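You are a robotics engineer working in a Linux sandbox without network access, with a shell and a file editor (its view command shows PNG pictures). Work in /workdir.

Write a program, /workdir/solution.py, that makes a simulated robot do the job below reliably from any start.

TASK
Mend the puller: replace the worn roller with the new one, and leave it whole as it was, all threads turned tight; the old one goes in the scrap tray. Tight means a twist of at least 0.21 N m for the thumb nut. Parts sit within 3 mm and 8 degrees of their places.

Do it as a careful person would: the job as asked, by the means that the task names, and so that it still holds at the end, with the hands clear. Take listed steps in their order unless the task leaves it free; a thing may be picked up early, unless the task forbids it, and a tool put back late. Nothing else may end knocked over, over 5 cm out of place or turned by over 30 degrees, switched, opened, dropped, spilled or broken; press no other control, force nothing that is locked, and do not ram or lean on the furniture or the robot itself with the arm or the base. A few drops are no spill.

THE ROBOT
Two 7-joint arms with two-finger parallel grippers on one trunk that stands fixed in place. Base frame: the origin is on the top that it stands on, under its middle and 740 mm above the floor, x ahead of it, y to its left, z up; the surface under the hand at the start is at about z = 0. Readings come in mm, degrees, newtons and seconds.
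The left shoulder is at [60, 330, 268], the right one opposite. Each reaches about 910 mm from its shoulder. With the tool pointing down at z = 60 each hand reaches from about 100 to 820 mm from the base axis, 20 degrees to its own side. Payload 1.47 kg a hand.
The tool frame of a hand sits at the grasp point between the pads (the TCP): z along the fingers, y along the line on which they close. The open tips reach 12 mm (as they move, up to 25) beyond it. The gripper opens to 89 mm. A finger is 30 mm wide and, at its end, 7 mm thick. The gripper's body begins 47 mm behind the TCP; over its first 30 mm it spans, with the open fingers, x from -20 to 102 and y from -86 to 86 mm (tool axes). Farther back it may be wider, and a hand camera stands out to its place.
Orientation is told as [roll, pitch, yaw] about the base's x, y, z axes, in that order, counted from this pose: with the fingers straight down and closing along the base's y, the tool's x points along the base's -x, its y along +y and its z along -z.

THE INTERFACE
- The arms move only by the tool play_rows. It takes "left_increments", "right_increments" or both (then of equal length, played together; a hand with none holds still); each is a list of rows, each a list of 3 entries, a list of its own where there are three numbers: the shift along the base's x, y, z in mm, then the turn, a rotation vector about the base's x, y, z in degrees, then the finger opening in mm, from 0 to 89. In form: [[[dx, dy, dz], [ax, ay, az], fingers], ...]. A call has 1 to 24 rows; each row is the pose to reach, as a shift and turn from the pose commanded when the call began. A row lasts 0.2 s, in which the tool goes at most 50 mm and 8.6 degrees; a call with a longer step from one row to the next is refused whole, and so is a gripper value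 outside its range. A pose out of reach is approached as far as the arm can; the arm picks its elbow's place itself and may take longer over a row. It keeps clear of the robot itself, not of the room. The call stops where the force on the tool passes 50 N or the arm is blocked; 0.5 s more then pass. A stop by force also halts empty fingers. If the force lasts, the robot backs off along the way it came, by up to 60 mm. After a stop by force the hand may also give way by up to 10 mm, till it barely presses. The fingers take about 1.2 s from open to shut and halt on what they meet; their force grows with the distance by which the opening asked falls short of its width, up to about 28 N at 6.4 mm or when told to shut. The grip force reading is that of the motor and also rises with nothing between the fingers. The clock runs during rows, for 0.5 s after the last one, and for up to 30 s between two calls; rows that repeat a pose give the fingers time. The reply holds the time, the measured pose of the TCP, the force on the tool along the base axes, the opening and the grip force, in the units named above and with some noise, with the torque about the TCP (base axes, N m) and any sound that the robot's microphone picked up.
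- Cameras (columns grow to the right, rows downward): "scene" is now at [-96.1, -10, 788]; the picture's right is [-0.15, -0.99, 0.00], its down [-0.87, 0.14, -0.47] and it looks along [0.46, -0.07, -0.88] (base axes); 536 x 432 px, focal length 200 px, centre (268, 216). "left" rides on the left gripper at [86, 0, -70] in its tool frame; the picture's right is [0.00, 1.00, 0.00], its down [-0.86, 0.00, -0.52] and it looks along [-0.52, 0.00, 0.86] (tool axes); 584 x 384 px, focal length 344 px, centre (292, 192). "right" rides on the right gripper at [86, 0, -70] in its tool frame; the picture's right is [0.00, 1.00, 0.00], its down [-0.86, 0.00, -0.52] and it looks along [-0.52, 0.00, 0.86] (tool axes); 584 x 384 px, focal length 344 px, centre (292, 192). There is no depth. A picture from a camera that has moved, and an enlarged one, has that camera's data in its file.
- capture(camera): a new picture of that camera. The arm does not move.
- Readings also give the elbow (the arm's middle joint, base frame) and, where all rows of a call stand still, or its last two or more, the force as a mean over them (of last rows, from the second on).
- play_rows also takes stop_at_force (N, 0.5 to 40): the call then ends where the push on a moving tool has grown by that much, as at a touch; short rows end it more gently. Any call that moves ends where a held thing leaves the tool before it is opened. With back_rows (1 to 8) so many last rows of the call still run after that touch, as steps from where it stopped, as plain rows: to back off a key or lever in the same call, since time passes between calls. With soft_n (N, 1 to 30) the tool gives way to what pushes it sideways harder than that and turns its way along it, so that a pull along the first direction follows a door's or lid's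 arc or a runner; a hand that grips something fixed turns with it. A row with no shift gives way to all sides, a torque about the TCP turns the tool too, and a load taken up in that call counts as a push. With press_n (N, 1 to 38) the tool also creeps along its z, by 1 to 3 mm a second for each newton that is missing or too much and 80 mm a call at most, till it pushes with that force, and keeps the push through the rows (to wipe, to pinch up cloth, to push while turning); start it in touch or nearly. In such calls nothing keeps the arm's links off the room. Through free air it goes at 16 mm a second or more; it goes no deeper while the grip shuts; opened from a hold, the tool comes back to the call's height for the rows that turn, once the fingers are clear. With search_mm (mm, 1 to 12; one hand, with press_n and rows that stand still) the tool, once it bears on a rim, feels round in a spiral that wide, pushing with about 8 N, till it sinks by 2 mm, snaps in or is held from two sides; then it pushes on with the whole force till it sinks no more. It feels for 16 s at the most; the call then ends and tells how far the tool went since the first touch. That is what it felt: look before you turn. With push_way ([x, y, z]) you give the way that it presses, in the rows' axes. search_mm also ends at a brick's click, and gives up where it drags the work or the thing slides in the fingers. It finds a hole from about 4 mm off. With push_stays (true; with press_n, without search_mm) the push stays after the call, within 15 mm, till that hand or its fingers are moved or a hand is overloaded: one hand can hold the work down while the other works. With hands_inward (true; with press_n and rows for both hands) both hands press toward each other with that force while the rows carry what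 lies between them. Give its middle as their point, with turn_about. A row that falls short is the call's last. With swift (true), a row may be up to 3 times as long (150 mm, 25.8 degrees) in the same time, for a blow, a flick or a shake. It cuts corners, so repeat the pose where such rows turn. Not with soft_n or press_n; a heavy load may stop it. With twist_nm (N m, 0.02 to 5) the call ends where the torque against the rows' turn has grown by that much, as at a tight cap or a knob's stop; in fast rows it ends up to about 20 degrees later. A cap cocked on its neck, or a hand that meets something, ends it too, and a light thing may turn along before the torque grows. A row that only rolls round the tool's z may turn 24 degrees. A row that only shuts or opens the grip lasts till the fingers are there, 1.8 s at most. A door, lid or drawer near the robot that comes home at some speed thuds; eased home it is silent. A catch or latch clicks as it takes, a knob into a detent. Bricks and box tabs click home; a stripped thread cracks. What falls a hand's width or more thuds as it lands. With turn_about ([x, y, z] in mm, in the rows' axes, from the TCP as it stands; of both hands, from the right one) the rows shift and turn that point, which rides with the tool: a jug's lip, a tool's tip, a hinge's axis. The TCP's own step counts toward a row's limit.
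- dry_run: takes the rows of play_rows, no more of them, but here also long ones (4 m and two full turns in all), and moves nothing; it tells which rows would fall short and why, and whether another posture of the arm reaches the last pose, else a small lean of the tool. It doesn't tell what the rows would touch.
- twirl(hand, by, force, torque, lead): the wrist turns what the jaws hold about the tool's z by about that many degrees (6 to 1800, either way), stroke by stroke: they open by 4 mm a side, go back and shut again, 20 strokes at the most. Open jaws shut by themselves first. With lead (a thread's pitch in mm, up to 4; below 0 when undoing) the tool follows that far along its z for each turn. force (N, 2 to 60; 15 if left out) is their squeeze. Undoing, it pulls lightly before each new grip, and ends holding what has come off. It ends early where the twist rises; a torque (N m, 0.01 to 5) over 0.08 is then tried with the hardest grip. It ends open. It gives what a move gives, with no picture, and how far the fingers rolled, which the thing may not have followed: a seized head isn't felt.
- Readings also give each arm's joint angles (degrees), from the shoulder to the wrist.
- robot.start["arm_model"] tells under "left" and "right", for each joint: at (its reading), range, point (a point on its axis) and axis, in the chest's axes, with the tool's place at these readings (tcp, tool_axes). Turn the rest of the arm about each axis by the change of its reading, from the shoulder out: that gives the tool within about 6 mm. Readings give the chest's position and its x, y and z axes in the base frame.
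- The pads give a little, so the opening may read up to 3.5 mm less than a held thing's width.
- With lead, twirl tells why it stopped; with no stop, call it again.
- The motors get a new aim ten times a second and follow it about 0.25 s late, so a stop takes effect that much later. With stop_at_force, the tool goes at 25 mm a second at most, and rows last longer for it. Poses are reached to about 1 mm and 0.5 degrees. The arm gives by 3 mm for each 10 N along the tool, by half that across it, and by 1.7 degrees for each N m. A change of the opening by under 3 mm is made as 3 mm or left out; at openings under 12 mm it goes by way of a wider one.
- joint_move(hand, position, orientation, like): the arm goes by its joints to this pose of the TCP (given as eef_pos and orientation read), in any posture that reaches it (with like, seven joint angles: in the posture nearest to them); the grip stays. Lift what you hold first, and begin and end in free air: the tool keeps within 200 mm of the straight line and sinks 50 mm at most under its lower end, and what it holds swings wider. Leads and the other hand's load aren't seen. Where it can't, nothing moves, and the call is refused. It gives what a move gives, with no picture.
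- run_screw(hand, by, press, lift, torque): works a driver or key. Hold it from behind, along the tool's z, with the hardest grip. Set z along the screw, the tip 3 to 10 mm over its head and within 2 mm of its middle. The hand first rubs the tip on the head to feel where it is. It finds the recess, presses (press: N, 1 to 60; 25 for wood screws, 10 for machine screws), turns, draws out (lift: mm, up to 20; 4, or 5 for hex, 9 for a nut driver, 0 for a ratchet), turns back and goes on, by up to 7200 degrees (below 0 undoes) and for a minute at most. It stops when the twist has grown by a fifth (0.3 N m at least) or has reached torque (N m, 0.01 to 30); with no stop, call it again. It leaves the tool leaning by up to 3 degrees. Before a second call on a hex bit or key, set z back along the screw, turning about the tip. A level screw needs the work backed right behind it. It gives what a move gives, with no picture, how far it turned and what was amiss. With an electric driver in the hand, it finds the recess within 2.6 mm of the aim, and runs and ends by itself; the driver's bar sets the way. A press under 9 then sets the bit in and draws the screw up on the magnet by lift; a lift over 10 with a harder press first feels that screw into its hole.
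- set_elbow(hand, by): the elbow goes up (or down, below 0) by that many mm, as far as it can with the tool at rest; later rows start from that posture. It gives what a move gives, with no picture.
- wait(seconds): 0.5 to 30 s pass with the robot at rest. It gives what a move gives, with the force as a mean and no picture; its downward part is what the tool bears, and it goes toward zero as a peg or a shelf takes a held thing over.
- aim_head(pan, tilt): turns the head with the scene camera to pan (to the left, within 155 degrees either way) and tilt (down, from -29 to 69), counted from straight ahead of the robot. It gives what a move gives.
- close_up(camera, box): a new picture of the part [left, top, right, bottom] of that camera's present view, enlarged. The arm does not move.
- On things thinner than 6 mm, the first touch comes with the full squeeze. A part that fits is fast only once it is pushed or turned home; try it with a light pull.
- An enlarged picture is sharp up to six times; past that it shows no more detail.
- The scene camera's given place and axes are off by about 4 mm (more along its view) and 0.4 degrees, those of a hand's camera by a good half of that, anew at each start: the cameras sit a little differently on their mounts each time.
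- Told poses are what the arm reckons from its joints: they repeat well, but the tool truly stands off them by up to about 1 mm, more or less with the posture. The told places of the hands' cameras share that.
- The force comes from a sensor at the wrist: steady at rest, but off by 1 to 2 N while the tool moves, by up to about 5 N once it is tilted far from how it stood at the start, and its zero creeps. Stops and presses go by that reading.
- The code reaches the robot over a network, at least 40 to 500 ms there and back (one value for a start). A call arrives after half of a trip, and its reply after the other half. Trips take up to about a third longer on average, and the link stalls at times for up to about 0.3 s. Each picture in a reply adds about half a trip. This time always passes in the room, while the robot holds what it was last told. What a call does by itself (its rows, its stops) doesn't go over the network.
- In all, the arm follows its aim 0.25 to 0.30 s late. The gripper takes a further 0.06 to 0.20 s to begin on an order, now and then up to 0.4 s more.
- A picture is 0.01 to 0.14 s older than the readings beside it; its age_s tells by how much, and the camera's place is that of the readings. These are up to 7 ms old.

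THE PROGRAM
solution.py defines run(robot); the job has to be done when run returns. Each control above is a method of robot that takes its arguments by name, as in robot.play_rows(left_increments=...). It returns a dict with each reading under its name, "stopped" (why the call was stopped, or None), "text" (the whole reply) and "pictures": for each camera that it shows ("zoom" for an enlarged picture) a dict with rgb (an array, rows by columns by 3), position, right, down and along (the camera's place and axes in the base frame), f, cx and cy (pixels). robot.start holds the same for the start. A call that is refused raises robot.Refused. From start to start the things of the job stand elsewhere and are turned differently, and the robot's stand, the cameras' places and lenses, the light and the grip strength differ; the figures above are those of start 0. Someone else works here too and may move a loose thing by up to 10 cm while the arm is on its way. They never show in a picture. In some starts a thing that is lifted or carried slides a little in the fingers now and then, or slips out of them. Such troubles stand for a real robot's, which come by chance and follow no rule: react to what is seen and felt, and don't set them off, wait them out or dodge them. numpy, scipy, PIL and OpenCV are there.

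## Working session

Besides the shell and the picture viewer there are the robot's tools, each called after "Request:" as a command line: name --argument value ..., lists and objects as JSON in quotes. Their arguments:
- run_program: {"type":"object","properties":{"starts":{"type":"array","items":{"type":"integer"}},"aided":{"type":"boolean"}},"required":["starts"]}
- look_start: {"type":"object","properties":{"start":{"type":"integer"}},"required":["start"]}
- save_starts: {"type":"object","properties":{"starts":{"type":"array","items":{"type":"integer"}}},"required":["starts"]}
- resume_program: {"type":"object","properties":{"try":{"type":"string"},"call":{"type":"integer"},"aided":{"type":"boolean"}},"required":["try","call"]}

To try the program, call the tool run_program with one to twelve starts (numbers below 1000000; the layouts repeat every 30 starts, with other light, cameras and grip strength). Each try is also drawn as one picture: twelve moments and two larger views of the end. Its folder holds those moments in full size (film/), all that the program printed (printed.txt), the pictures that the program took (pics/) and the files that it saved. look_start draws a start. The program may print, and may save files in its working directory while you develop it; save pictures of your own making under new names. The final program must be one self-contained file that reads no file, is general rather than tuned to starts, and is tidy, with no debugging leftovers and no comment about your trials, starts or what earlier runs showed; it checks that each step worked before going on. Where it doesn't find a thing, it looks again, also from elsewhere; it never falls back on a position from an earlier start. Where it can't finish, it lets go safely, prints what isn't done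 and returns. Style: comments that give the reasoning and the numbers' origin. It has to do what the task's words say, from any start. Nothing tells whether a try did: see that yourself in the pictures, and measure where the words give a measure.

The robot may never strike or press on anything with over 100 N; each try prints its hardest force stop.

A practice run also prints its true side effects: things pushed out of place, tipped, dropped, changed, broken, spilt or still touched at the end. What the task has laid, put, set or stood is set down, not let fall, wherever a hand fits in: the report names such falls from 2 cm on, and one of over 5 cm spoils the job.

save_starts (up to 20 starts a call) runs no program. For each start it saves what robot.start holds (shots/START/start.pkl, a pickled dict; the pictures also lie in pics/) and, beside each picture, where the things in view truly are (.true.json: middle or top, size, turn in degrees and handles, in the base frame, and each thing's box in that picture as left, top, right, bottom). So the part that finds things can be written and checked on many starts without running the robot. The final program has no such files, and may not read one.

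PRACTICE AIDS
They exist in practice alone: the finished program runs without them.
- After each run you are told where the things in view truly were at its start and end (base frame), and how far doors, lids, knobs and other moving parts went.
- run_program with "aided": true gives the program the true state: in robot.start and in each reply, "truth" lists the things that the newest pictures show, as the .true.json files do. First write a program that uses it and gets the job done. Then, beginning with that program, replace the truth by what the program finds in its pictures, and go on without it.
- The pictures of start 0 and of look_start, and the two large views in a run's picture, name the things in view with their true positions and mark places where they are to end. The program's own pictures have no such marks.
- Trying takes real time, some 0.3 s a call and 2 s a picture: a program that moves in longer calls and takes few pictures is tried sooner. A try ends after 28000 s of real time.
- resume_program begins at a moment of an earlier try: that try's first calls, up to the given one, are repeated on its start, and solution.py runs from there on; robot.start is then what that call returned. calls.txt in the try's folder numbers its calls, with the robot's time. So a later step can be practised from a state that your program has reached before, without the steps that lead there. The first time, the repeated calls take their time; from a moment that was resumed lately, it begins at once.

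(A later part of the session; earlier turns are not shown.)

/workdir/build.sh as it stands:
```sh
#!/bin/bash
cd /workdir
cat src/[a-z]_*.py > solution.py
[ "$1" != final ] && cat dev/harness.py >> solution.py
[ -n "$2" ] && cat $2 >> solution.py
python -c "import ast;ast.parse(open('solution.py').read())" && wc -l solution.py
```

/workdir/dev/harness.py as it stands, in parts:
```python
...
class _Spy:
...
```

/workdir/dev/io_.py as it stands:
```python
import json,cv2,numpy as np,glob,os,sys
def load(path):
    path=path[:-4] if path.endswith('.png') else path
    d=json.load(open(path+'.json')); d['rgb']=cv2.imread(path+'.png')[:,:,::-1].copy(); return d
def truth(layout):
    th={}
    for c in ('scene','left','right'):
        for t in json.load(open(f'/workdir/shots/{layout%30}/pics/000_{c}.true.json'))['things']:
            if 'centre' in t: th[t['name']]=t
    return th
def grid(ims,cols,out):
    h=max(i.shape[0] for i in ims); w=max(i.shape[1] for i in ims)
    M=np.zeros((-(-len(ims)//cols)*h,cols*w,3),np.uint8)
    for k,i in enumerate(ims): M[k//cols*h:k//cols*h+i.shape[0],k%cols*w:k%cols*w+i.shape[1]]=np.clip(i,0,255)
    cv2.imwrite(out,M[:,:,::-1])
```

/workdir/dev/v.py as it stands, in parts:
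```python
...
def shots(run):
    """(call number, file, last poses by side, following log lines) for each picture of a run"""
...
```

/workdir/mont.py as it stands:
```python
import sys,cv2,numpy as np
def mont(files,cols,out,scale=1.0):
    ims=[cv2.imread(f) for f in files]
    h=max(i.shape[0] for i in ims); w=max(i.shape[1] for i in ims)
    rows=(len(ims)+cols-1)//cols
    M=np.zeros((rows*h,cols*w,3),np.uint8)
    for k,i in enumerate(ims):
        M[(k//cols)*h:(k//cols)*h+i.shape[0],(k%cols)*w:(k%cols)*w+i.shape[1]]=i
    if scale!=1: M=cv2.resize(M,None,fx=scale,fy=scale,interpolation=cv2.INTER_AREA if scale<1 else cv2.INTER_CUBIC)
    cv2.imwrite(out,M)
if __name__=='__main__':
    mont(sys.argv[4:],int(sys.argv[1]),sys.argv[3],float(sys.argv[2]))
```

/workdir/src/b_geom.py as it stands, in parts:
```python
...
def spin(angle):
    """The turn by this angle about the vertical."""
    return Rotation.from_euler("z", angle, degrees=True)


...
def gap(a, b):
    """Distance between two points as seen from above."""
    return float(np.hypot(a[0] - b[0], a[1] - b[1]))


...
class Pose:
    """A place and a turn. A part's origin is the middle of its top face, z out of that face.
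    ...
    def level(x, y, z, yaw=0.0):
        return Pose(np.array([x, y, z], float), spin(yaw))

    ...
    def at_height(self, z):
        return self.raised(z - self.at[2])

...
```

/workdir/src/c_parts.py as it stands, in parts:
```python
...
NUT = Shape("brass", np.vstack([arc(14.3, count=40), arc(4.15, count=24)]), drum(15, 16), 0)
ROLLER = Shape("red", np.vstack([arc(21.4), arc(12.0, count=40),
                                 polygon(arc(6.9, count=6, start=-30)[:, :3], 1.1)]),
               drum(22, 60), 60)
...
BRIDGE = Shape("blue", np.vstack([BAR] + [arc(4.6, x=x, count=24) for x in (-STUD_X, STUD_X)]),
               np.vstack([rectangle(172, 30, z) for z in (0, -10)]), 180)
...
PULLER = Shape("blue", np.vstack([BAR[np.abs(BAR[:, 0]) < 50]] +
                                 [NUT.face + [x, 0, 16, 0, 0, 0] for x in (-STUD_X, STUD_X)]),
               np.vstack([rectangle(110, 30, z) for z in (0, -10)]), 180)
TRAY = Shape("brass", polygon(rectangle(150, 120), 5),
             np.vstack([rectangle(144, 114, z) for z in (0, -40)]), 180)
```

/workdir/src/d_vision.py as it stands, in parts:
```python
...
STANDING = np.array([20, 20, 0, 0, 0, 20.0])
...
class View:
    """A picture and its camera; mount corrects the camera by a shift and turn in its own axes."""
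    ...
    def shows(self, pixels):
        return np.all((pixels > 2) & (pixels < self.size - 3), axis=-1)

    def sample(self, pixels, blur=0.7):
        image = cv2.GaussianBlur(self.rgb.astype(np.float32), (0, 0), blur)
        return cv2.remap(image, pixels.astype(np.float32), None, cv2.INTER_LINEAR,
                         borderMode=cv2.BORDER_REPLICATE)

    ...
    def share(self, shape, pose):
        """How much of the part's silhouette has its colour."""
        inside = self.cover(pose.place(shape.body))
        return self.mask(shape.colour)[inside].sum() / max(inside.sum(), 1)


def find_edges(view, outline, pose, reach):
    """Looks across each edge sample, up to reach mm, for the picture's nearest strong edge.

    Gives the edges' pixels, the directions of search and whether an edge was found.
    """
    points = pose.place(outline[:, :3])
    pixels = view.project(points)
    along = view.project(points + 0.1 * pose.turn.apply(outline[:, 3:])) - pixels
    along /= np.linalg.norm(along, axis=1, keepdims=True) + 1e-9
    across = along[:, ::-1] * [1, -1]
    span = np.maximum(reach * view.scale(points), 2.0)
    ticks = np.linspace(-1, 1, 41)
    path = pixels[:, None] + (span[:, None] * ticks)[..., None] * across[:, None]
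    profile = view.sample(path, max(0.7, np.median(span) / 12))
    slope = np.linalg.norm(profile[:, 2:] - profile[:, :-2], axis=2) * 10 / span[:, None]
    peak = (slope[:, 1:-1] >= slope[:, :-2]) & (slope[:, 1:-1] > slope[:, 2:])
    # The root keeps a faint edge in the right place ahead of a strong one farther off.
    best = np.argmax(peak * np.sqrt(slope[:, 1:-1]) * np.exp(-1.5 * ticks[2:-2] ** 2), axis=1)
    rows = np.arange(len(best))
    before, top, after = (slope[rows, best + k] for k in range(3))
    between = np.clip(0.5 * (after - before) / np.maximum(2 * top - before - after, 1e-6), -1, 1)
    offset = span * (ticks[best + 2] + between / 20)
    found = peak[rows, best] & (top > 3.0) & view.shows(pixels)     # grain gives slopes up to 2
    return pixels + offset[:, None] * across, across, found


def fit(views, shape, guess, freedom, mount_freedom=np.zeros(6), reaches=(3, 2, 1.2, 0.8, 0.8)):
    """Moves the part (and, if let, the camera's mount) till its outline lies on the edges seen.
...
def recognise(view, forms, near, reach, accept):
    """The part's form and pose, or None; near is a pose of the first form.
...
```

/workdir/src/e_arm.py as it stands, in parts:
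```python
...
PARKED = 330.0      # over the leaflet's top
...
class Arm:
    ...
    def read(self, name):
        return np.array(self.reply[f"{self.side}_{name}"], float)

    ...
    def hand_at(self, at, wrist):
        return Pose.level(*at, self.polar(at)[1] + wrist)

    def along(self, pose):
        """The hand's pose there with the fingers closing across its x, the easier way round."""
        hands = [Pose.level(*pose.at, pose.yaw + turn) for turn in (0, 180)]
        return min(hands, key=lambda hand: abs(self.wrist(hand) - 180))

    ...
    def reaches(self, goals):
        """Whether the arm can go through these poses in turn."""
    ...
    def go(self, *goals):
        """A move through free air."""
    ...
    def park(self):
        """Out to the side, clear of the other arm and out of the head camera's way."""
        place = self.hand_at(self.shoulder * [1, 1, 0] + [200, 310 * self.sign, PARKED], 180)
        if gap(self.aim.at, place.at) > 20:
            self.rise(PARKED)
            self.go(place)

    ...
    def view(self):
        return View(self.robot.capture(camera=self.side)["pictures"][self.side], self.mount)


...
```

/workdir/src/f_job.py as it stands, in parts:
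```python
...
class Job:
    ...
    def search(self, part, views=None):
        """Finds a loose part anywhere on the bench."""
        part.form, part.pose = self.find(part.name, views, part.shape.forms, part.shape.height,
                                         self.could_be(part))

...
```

Request:
run_program --starts '[3]' --aided true

```text
start 3: the program ran to its end; ended at 82 s after 397 calls; force stops 0; side effects: none; picture: runs/017_start3/film.png
truly, at the start (base frame, mm): knurled roller middle [180.0, 87.0, 52.0], turned -90.0 degrees; new roller middle [75.0, 83.0, 30.0], turned -113.0 degrees; bearing bridge middle [180.0, 110.0, 89.0], turned -90.0 degrees; thumb nut middle [180.0, 182.0, 102.0], turned -90.0 degrees; thumb nut middle [180.0, 38.0, 102.0], turned -90.0 degrees; worn roller middle [180.0, 133.0, 52.0], turned -90.0 degrees; scrap tray top [210.0, -160.0, 4.0], turned -94.0 degrees; film puller leaflet middle [482.0, -9.0, 133.0], turned -84.0 degrees; scrap tray middle [210.0, -160.0, 20.0], turned -94.0 degrees
truly, at the end (base frame, mm): knurled roller middle [180.0, 87.0, 52.0], turned -90.0 degrees; new roller middle [75.0, 83.0, 30.0], turned -113.0 degrees; bearing bridge middle [180.0, 110.0, 89.0], turned -90.0 degrees; thumb nut middle [180.0, 182.0, 102.0], turned -90.0 degrees; thumb nut middle [180.0, 38.0, 102.0], turned -90.0 degrees; worn roller middle [180.0, 133.0, 52.0], turned -90.0 degrees; scrap tray top [210.0, -160.0, 4.0], turned -94.0 degrees; scrap tray middle [210.0, -160.0, 20.0], turned -94.0 degrees; film puller leaflet middle [482.0, -9.0, 133.0], turned -84.0 degrees
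57 [-17.3 -25.5 -31.4 120.7 -13.2  81.8  12.9]
   [180, 182, 121] #####...#......
   [180, 182, 180] #####...#......
   [154, 236, 53] ...............
   [129, 198, 53] ...............
   [178, 235, 53] ...............
90 [-33.2 -31.9 -43.2 120.1 -21.   84.5  20.1]
   [180, 182, 121] ...#...#.......
   [180, 182, 180] .#.#...##......
   [154, 236, 53] ...............
   [129, 198, 53] ...............
   [178, 235, 53] ...............
115 [-47.2 -38.7 -48.8 119.7 -27.9  88.   26.8]
   [180, 182, 121] ...#........#..
   [180, 182, 180] ...#........#..
   [154, 236, 53] ...............
   [129, 198, 53] ...............
   [178, 235, 53] ...............
140 [-63.5 -45.1 -52.  118.7 -33.8  92.4  32.9]
   [180, 182, 121] ...#...........
   [180, 182, 180] ...#...........
   [154, 236, 53] ...............
   [129, 198, 53] ...............
   [178, 235, 53] ...............
160 [-77.6 -50.4 -52.9 118.3 -38.6  96.3  37.4]
   [180, 182, 121] ...............
   [180, 182, 180] ...............
   [154, 236, 53] ...............
   [129, 198, 53] ...............
   [178, 235, 53] ...............
```

```bash
cd /workdir && python mont.py 4 0.9 /tmp/a.png $(ls runs/017_start3/pics/*_scene.png | tail -8); grep dry runs/017_start3/log.txt | head -30 | cut -c18-230; cat > /tmp/x.py <<'EOF'
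def run(robot):
    robot=_Spy(robot); job=Job(robot); L,Rr=job.arms
    robot.aim_head(pan=0,tilt=62)
    L.park(); Rr.park()
    Rr.go(Rr.hand_at(np.array([250,0,200.]),100))
    for b,r,like in ((57,480,[-57,10,0,90,0,80,0]),(90,480,[-90,10,0,90,0,80,0]),(135,480,[-135,10,0,90,0,80,0]),(70,440,[-160,0,90,100,0,80,0])):
        h=L.hand_at(L.shoulder*[1,1,0]+spin(b).apply([r,0,PARKED]),180)
        try:
            L.reply=robot.joint_move(hand='left',position=h.at.tolist(),orientation=[0,0,h.yaw],like=like)
        except robot.Refused as e: print(e); continue
        print(b,L.read('joint angles'))
        robot.capture(camera='scene')
        for at in ([180,182,121],[154,236,53],[129,198,53],[178,235,53]):
            ok=[]
            for w in range(40,330,20):
                h=Rr.hand_at(np.array(at,float),w)
                ok.append('#' if Rr.reaches([Rr.hand_at(np.array([300,0,200.]),w),h.at_height(180),h]) else '.')
            print('  ',at,''.join(ok))
EOF
./build.sh dev /tmp/x.py
```

```text
 right every row is in reach
 right every row is in reach
 right every row is in reach
 right every row is in reach
 right every row is in reach
 right right hand would fall short: row 13 (row 13: the arm would meet the other arm; short by 15.0 mm and 1.0 degrees; another posture of the arm reaches the last pose)
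 right right hand would fall short: row 16, 17 (row 16: the arm would meet the other arm; short by 23.0 mm and 2.0 degrees; another posture of the arm reaches the last pose)
 right right hand would fall short: row 18 (row 18: the arm would meet the other arm; short by 11.0 mm and 1.0 degrees; another posture of the arm reaches the last pose)
 right every row is in reach
 right right hand would fall short: row 12, 13 (row 12: the arm would meet the other arm; short by 18.0 mm and 2.0 degrees; another posture of the arm reaches the last pose)
 right right hand would fall short: row 13, 14 (row 13: the arm would meet the other arm; short by 47.0 mm and 4.0 degrees; no clear posture reaches the last pose from here; it does with the tool turned by [-11.0,
 right right hand would fall short: row 15, 16 (row 15: the arm would meet the other arm; short by 45.0 mm and 4.0 degrees; no clear posture reaches the last pose from here; it does with the tool turned by [-14.0,
 right right hand would fall short: row 16, 17 (row 16: the arm would meet the other arm; short by 12.0 mm and 1.0 degrees; another posture of the arm reaches the last pose)
 right right hand would fall short: row 7, 8, 11, 12, 13, 14, 15, 18, 19 (row 7: joint 1, 7 at its end (1 is at the shoulder); short by 4.0 mm and 8.0 degrees; another posture of the arm reaches the last pose)
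 right right hand would fall short: row 8, 9, 12, 13, 14, 15, 16, 17, 18, 19, 20 (row 8: joint 1, 7 at its end (1 is at the shoulder); short by 15.0 mm and 29.0 degrees; another posture of the arm reaches the last
 right every row is in reach
 right every row is in reach
 right every row is in reach
 right every row is in reach
 right every row is in reach
 right right hand would fall short: row 13, 14 (row 13: the arm would meet the other arm; short by 15.0 mm and 1.0 degrees; no clear posture reaches the last pose from here; it does with the tool turned by [12.0, 
 right right hand would fall short: row 16, 17 (row 16: the arm would meet the other arm; short by 23.0 mm and 2.0 degrees; no clear posture reaches the last pose from here; it does with the tool turned by [16.0, 
 right right hand would fall short: row 18, 19 (row 18: the arm would meet the other arm; short by 11.0 mm and 1.0 degrees; no clear posture reaches the last pose from here; it does with the tool turned by [3.0, 1
 right every row is in reach
 right right hand would fall short: row 12, 13 (row 12: the arm would meet the other arm; short by 18.0 mm and 2.0 degrees; no clear posture reaches the last pose from here; it does with the tool turned by [-7.0, 
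 right right hand would fall short: row 13, 14 (row 13: the arm would meet the other arm; short by 47.0 mm and 4.0 degrees; no clear posture reaches the last pose from here; it does with the tool turned by [-1.0, 
 right right hand would fall short: row 15, 16 (row 15: the arm would meet the other arm; short by 45.0 mm and 4.0 degrees; no clear posture reaches the last pose from here; it does with the tool turned by [12.0, 
 right right hand would fall short: row 16, 17 (row 16: the arm would meet the other arm; short by 12.0 mm and 1.0 degrees; no clear posture reaches the last pose from here; it does with the tool turned by [11.0, 
 right right hand would fall short: row 7, 8, 11, 12, 13, 14, 15, 16, 17, 18, 19 (row 7: joint 1, 7 at its end (1 is at the shoulder); short by 4.0 mm and 8.0 degrees; another posture of the arm reaches the last p
 right right hand would fall short: row 8, 9, 12, 13, 14, 15, 16, 17, 18, 19, 20 (row 8: joint 1, 7 at its end (1 is at the shoulder); short by 15.0 mm and 29.0 degrees; no clear posture reaches the last pose from
1372 solution.py
```

View /tmp/a.png

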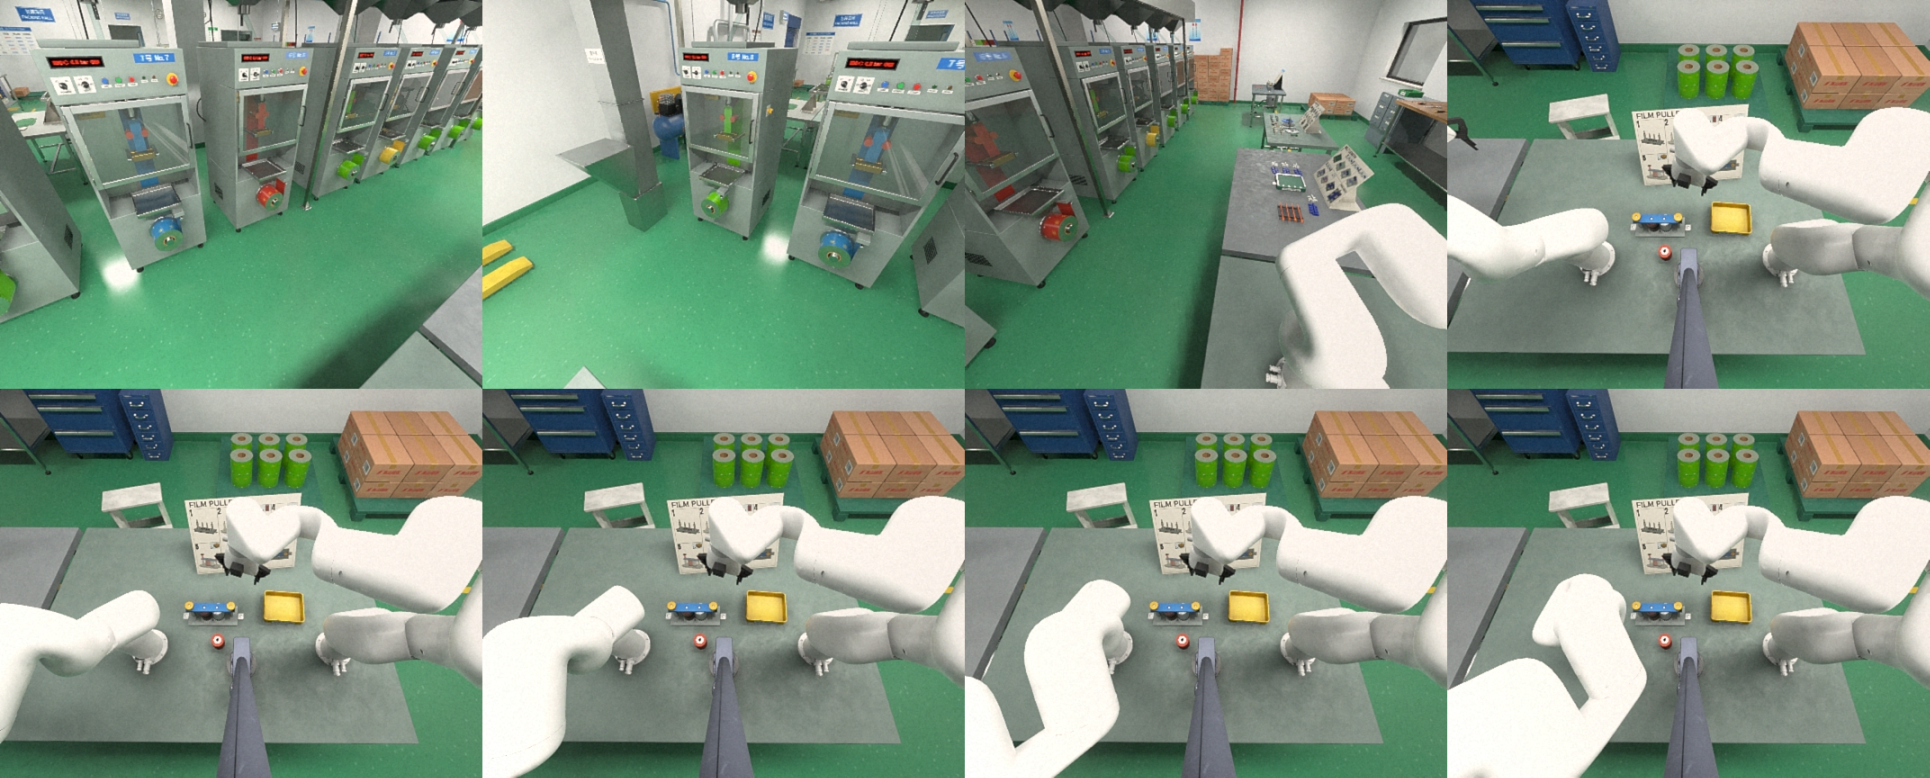

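Request:
run_program --starts '[3]' --aided true

```text
start 3: the program ran to its end; ended at 56 s after 254 calls; force stops 0; side effects: none; picture: runs/018_start3/film.png
truly, at the start (base frame, mm): knurled roller middle [180.0, 87.0, 52.0], turned -90.0 degrees; new roller middle [75.0, 83.0, 30.0], turned -113.0 degrees; bearing bridge middle [180.0, 110.0, 89.0], turned -90.0 degrees; thumb nut middle [180.0, 182.0, 102.0], turned -90.0 degrees; thumb nut middle [180.0, 38.0, 102.0], turned -90.0 degrees; worn roller middle [180.0, 133.0, 52.0], turned -90.0 degrees; scrap tray top [210.0, -160.0, 4.0], turned -94.0 degrees; film puller leaflet middle [482.0, -9.0, 133.0], turned -84.0 degrees; scrap tray middle [210.0, -160.0, 20.0], turned -94.0 degrees
truly, at the end (base frame, mm): knurled roller middle [180.0, 87.0, 52.0], turned -90.0 degrees; new roller middle [75.0, 83.0, 30.0], turned -113.0 degrees; bearing bridge middle [180.0, 110.0, 89.0], turned -90.0 degrees; thumb nut middle [180.0, 182.0, 102.0], turned -90.0 degrees; thumb nut middle [180.0, 38.0, 102.0], turned -90.0 degrees; worn roller middle [180.0, 133.0, 52.0], turned -90.0 degrees; scrap tray top [210.0, -160.0, 4.0], turned -94.0 degrees; scrap tray middle [210.0, -160.0, 20.0], turned -94.0 degrees; film puller leaflet middle [482.0, -9.0, 133.0], turned -84.0 degrees
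57 [-50.7   0.3  -6.2 100.   -0.1  79.9   0.3]
   [180, 182, 121] ####..##...##..
   [154, 236, 53] ...............
   [129, 198, 53] ...............
   [178, 235, 53] ...............
90 [-65.5   0.3 -24.6 100.    0.3  80.   -0.1]
   [180, 182, 121] ###...##...#...
   [154, 236, 53] ...............
   [129, 198, 53] ...............
   [178, 235, 53] ...............
135 [-86.    0.3 -49.1  99.9   0.3  79.9  -0.1]
   [180, 182, 121] ########..###..
   [154, 236, 53] ...............
   [129, 198, 53] ##.............
   [178, 235, 53] ...............
70 [-109.8  -10.    36.2  108.9    6.    79.1   -5. ]
   [180, 182, 121] #############..
   [154, 236, 53] ...............
   [129, 198, 53] ####..#....##..
   [178, 235, 53] ###............
```

```bash
cd /workdir && python - <<'EOF'
def sub(path, old, new, count=1):
    s=open(path).read(); assert old in s, (path, old); open(path,'w').write(s.replace(old,new,count))
p='src/d_vision.py'
sub(p,'''    profile = view.sample(path, max(0.7, np.median(span) / 12))
''','''    blur = max(0.7, np.median(span) / 12)
    profile = view.sample(path, blur)
''')
sub(p,'''    found = peak[rows, best] & (top > 3.0) & view.shows(pixels)     # grain gives slopes up to 2
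    return pixels + offset[:, None] * across, across, found
''','''    pixels += offset[:, None] * across
    # An edge of something else runs askew, so the picture changes along the outline as well.
    ends = view.sample(pixels[:, None] + [[-0.5], [0.5]] * along[:, None], blur)
    askew = np.linalg.norm(ends[:, 1] - ends[:, 0], axis=1) > 0.5 * top
    found = peak[rows, best] & (top > 3.0) & ~askew         # grain gives slopes up to 2
    return pixels, across, found & view.shows(pixels)
''')
EOF
cat > dev/t10.py <<'EOF'
from v import *
# refit every logged fit of a run with the present code
SH=dict(NUT=NUT,ROLLER=ROLLER,BRIDGE=BRIDGE,PULLER=PULLER,TRAY=TRAY)
for run in sys.argv[1:]:
  mount=np.zeros(6); print(run)
  for n,f,last,lines in shots(run):
    seen=set()
    ctx=[re.search(r'<< (\w+)',l).group(1) for l in lines if '<<' in l][:1]
    for l in lines:
        m=re.search(r'fit (\w+) <(\S+) (\S+) (\S+) y(\S+) t(\S+)> q(\S+) ?(\[.*\])?',l)
        if not m: continue
        if m.group(8): mount=np.array(m.group(8).strip('[]').split(),float); continue
        if m.group(1) in seen or m.group(1) not in SH: continue
        seen.add(m.group(1)); sh=SH[m.group(1)]
        p=load(f); head=abs(p['position'][2]-788)<40
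        v=View(p,np.zeros(6) if head else mount)
        pose=Pose.level(*[float(m.group(k)) for k in (2,3,4,5)])
        r=fit([v],sh,pose,STANDING)
        print('  %3d %-5s %-6s %-14s old %s new %.2f share %.2f d%.2f'%(n,'head' if head else os.path.basename(f).split('_')[1][:-4],m.group(1),ctx[0] if ctx else '',m.group(7),r[2],v.share(sh,pose),gap(r[0].at,pose.at)),end='\n' if n%2 else ' |')
EOF
cd dev && python t10.py 016_start0 016_start1 016_start16 016_start2
```

```text
016_start0
    8 head  PULLER spot           old 1.00 new 0.98 share 0.93 d0.03 |    9 head  TRAY   spot           old 0.99 new 1.00 share 0.47 d0.70
   10 head  ROLLER spot           old 1.00 new 0.99 share 0.78 d0.02 |   14 right PULLER                old 0.98 new 0.96 share 0.91 d0.18 |   17 right PULLER                old 0.89 new 0.86 share 0.15 d0.05
   20 right PULLER sink           old 0.97 new 0.93 share 0.93 d0.07 |  141 right TRAY   look           old 0.81 new 0.81 share 0.48 d0.04
  146 right TRAY   look           old 1.02 new 1.00 share 0.73 d0.02 |  149 right ROLLER                old 1.00 new 1.00 share 0.74 d0.01
  150 zoom  ROLLER look           old 0.99 new 0.97 share 0.76 d0.01 |  153 right ROLLER                old 0.98 new 1.00 share 0.77 d0.03
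  154 zoom  ROLLER look           old 0.91 new 0.90 share 0.78 d0.02 |  159 zoom  ROLLER in_hand        old 0.86 new 0.86 share 0.78 d0.02
  164 zoom  ROLLER in_hand        old 0.89 new 0.90 share 0.80 d0.13 |  172 right ROLLER height_on_pins old 0.94 new 0.90 share 0.75 d0.01 |  176 right BRIDGE look           old 1.00 new 1.00 share 0.62 d0.04 |  179 right BRIDGE look           old 1.00 new 1.00 share 0.72 d0.04
  183 right BRIDGE in_hand        old 0.99 new 0.98 share 0.80 d0.02
  187 right BRIDGE in_hand        old 0.99 new 0.98 share 0.68 d0.01
  193 right BRIDGE height_on_pins old 0.95 new 0.90 share 0.19 d0.11
  196 right NUT    look           old 1.00 new 1.00 share 0.16 d0.04 |  199 right NUT    look           old 1.00 new 0.98 share 0.73 d0.01
  204 zoom  NUT    in_hand        old 0.97 new 0.97 share 0.82 d0.04 |  209 zoom  NUT    in_hand        old 0.95 new 0.95 share 0.81 d0.01
  250 right NUT    height_on_pins old 1.00 new 0.92 share 0.75 d0.06 |  259 right NUT    height_on_pins old 0.98 new 0.86 share 0.17 d0.07
  262 right NUT    look           old 1.00 new 1.00 share 0.54 d0.02 |  265 right NUT    look           old 1.00 new 0.95 share 0.82 d0.06
  270 zoom  NUT    in_hand        old 0.98 new 0.94 share 0.84 d0.01 |  275 zoom  NUT    in_hand        old 0.97 new 0.94 share 0.80 d0.02
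  315 right NUT    height_on_pins old 1.00 new 0.94 share 0.69 d0.05
  323 right NUT    height_on_pins old 1.00 new 0.92 share 0.14 d0.03
016_start1
    9 head  PULLER spot           old 1.00 new 0.99 share 0.94 d0.02
   10 head  TRAY   spot           old 1.00 new 1.00 share 0.53 d0.59 |   11 head  ROLLER spot           old 1.00 new 0.99 share 0.81 d0.09
   15 right PULLER                old 0.99 new 0.95 share 0.93 d0.12
   18 right PULLER                old 0.92 new 0.87 share 0.08 d0.04 |Traceback (most recent call last):
  File "/workdir/dev/t10.py", line 8, in <module>
    ctx=[re.search(r'<< (\w+)',l).group(1) for l in lines if '<<' in l][:1]
         ^^^^^^^^^^^^^^^^^^^^^^^^^^^^^^
AttributeError: 'NoneType' object has no attribute 'group'
```

```bash
cd /workdir/dev && sed -i "s/if '<<' in l\]/if ' << ' in l]/" t10.py && python t10.py 016_start1 016_start16 016_start2 | grep -o "[0-9]* \(right\|left\|zoom\|head\) .\{60,62\}" | awk '{print}' | sort -k8 -n | grep -E "pins|new 0\.[0-8]" | head -40
```

```text
18 right PULLER                old 0.92 new 0.87 share 0.08 d0.04 |   2
144 right ROLLER height_on_pins old 0.81 new 0.31 share 0.00 d0.53 |016_
186 zoom  ROLLER look           old 0.84 new 0.80 share 0.76 d0.04 |  1
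302 right NUT    height_on_pins old 0.92 new 0.86 share 0.14 d0.05 |  30
04 right ROLLER height_on_pins old 0.95 new 0.92 share 0.73 d0.03 |  21
6 right BRIDGE height_on_pins old 0.97 new 0.92 share 0.25 d0.16 |  23
```

```bash
cd /workdir/dev && python t10.py 016_start16 | tail -3; cat > t11.py <<'EOF'
from v import *
ims=[]
for run,ns in (('016_start1',(144,18)),('016_start16',(135,)),('016_start0',(193,259,172))):
  for n,f,last,lines in shots(run):
    if n in ns:
        p=load(f); im=p['rgb'].copy(); cv2.putText(im,run[4:]+' '+str(n),(5,20),0,0.7,(255,0,255),2); ims.append(im)
        if n==144:
            v=View(p); 
            near=Pose.level(352,-199,60)
            print(recognise(v,ROLLER.forms,near,130,lambda *_:True))
grid(ims,3,'/tmp/a.png')
EOF
python t11.py
```

```text
   10 head  PULLER spot           old 1.00 new 0.97 share 0.93 d0.03 |   11 head  TRAY   spot           old 1.00 new 1.00 share 0.54 d0.05
   12 head  ROLLER spot           old 0.98 new 0.99 share 0.79 d0.04 |   16 right PULLER                old 0.99 new 0.94 share 0.89 d0.01 |   19 right PULLER                old 0.96 new 0.94 share 0.22 d0.05
   22 right PULLER sink           old 1.00 new 0.95 share 0.89 d0.02 |  135 right BRIDGE height_on_pins old 0.61 new 0.44 share 0.00 d0.24
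None
```

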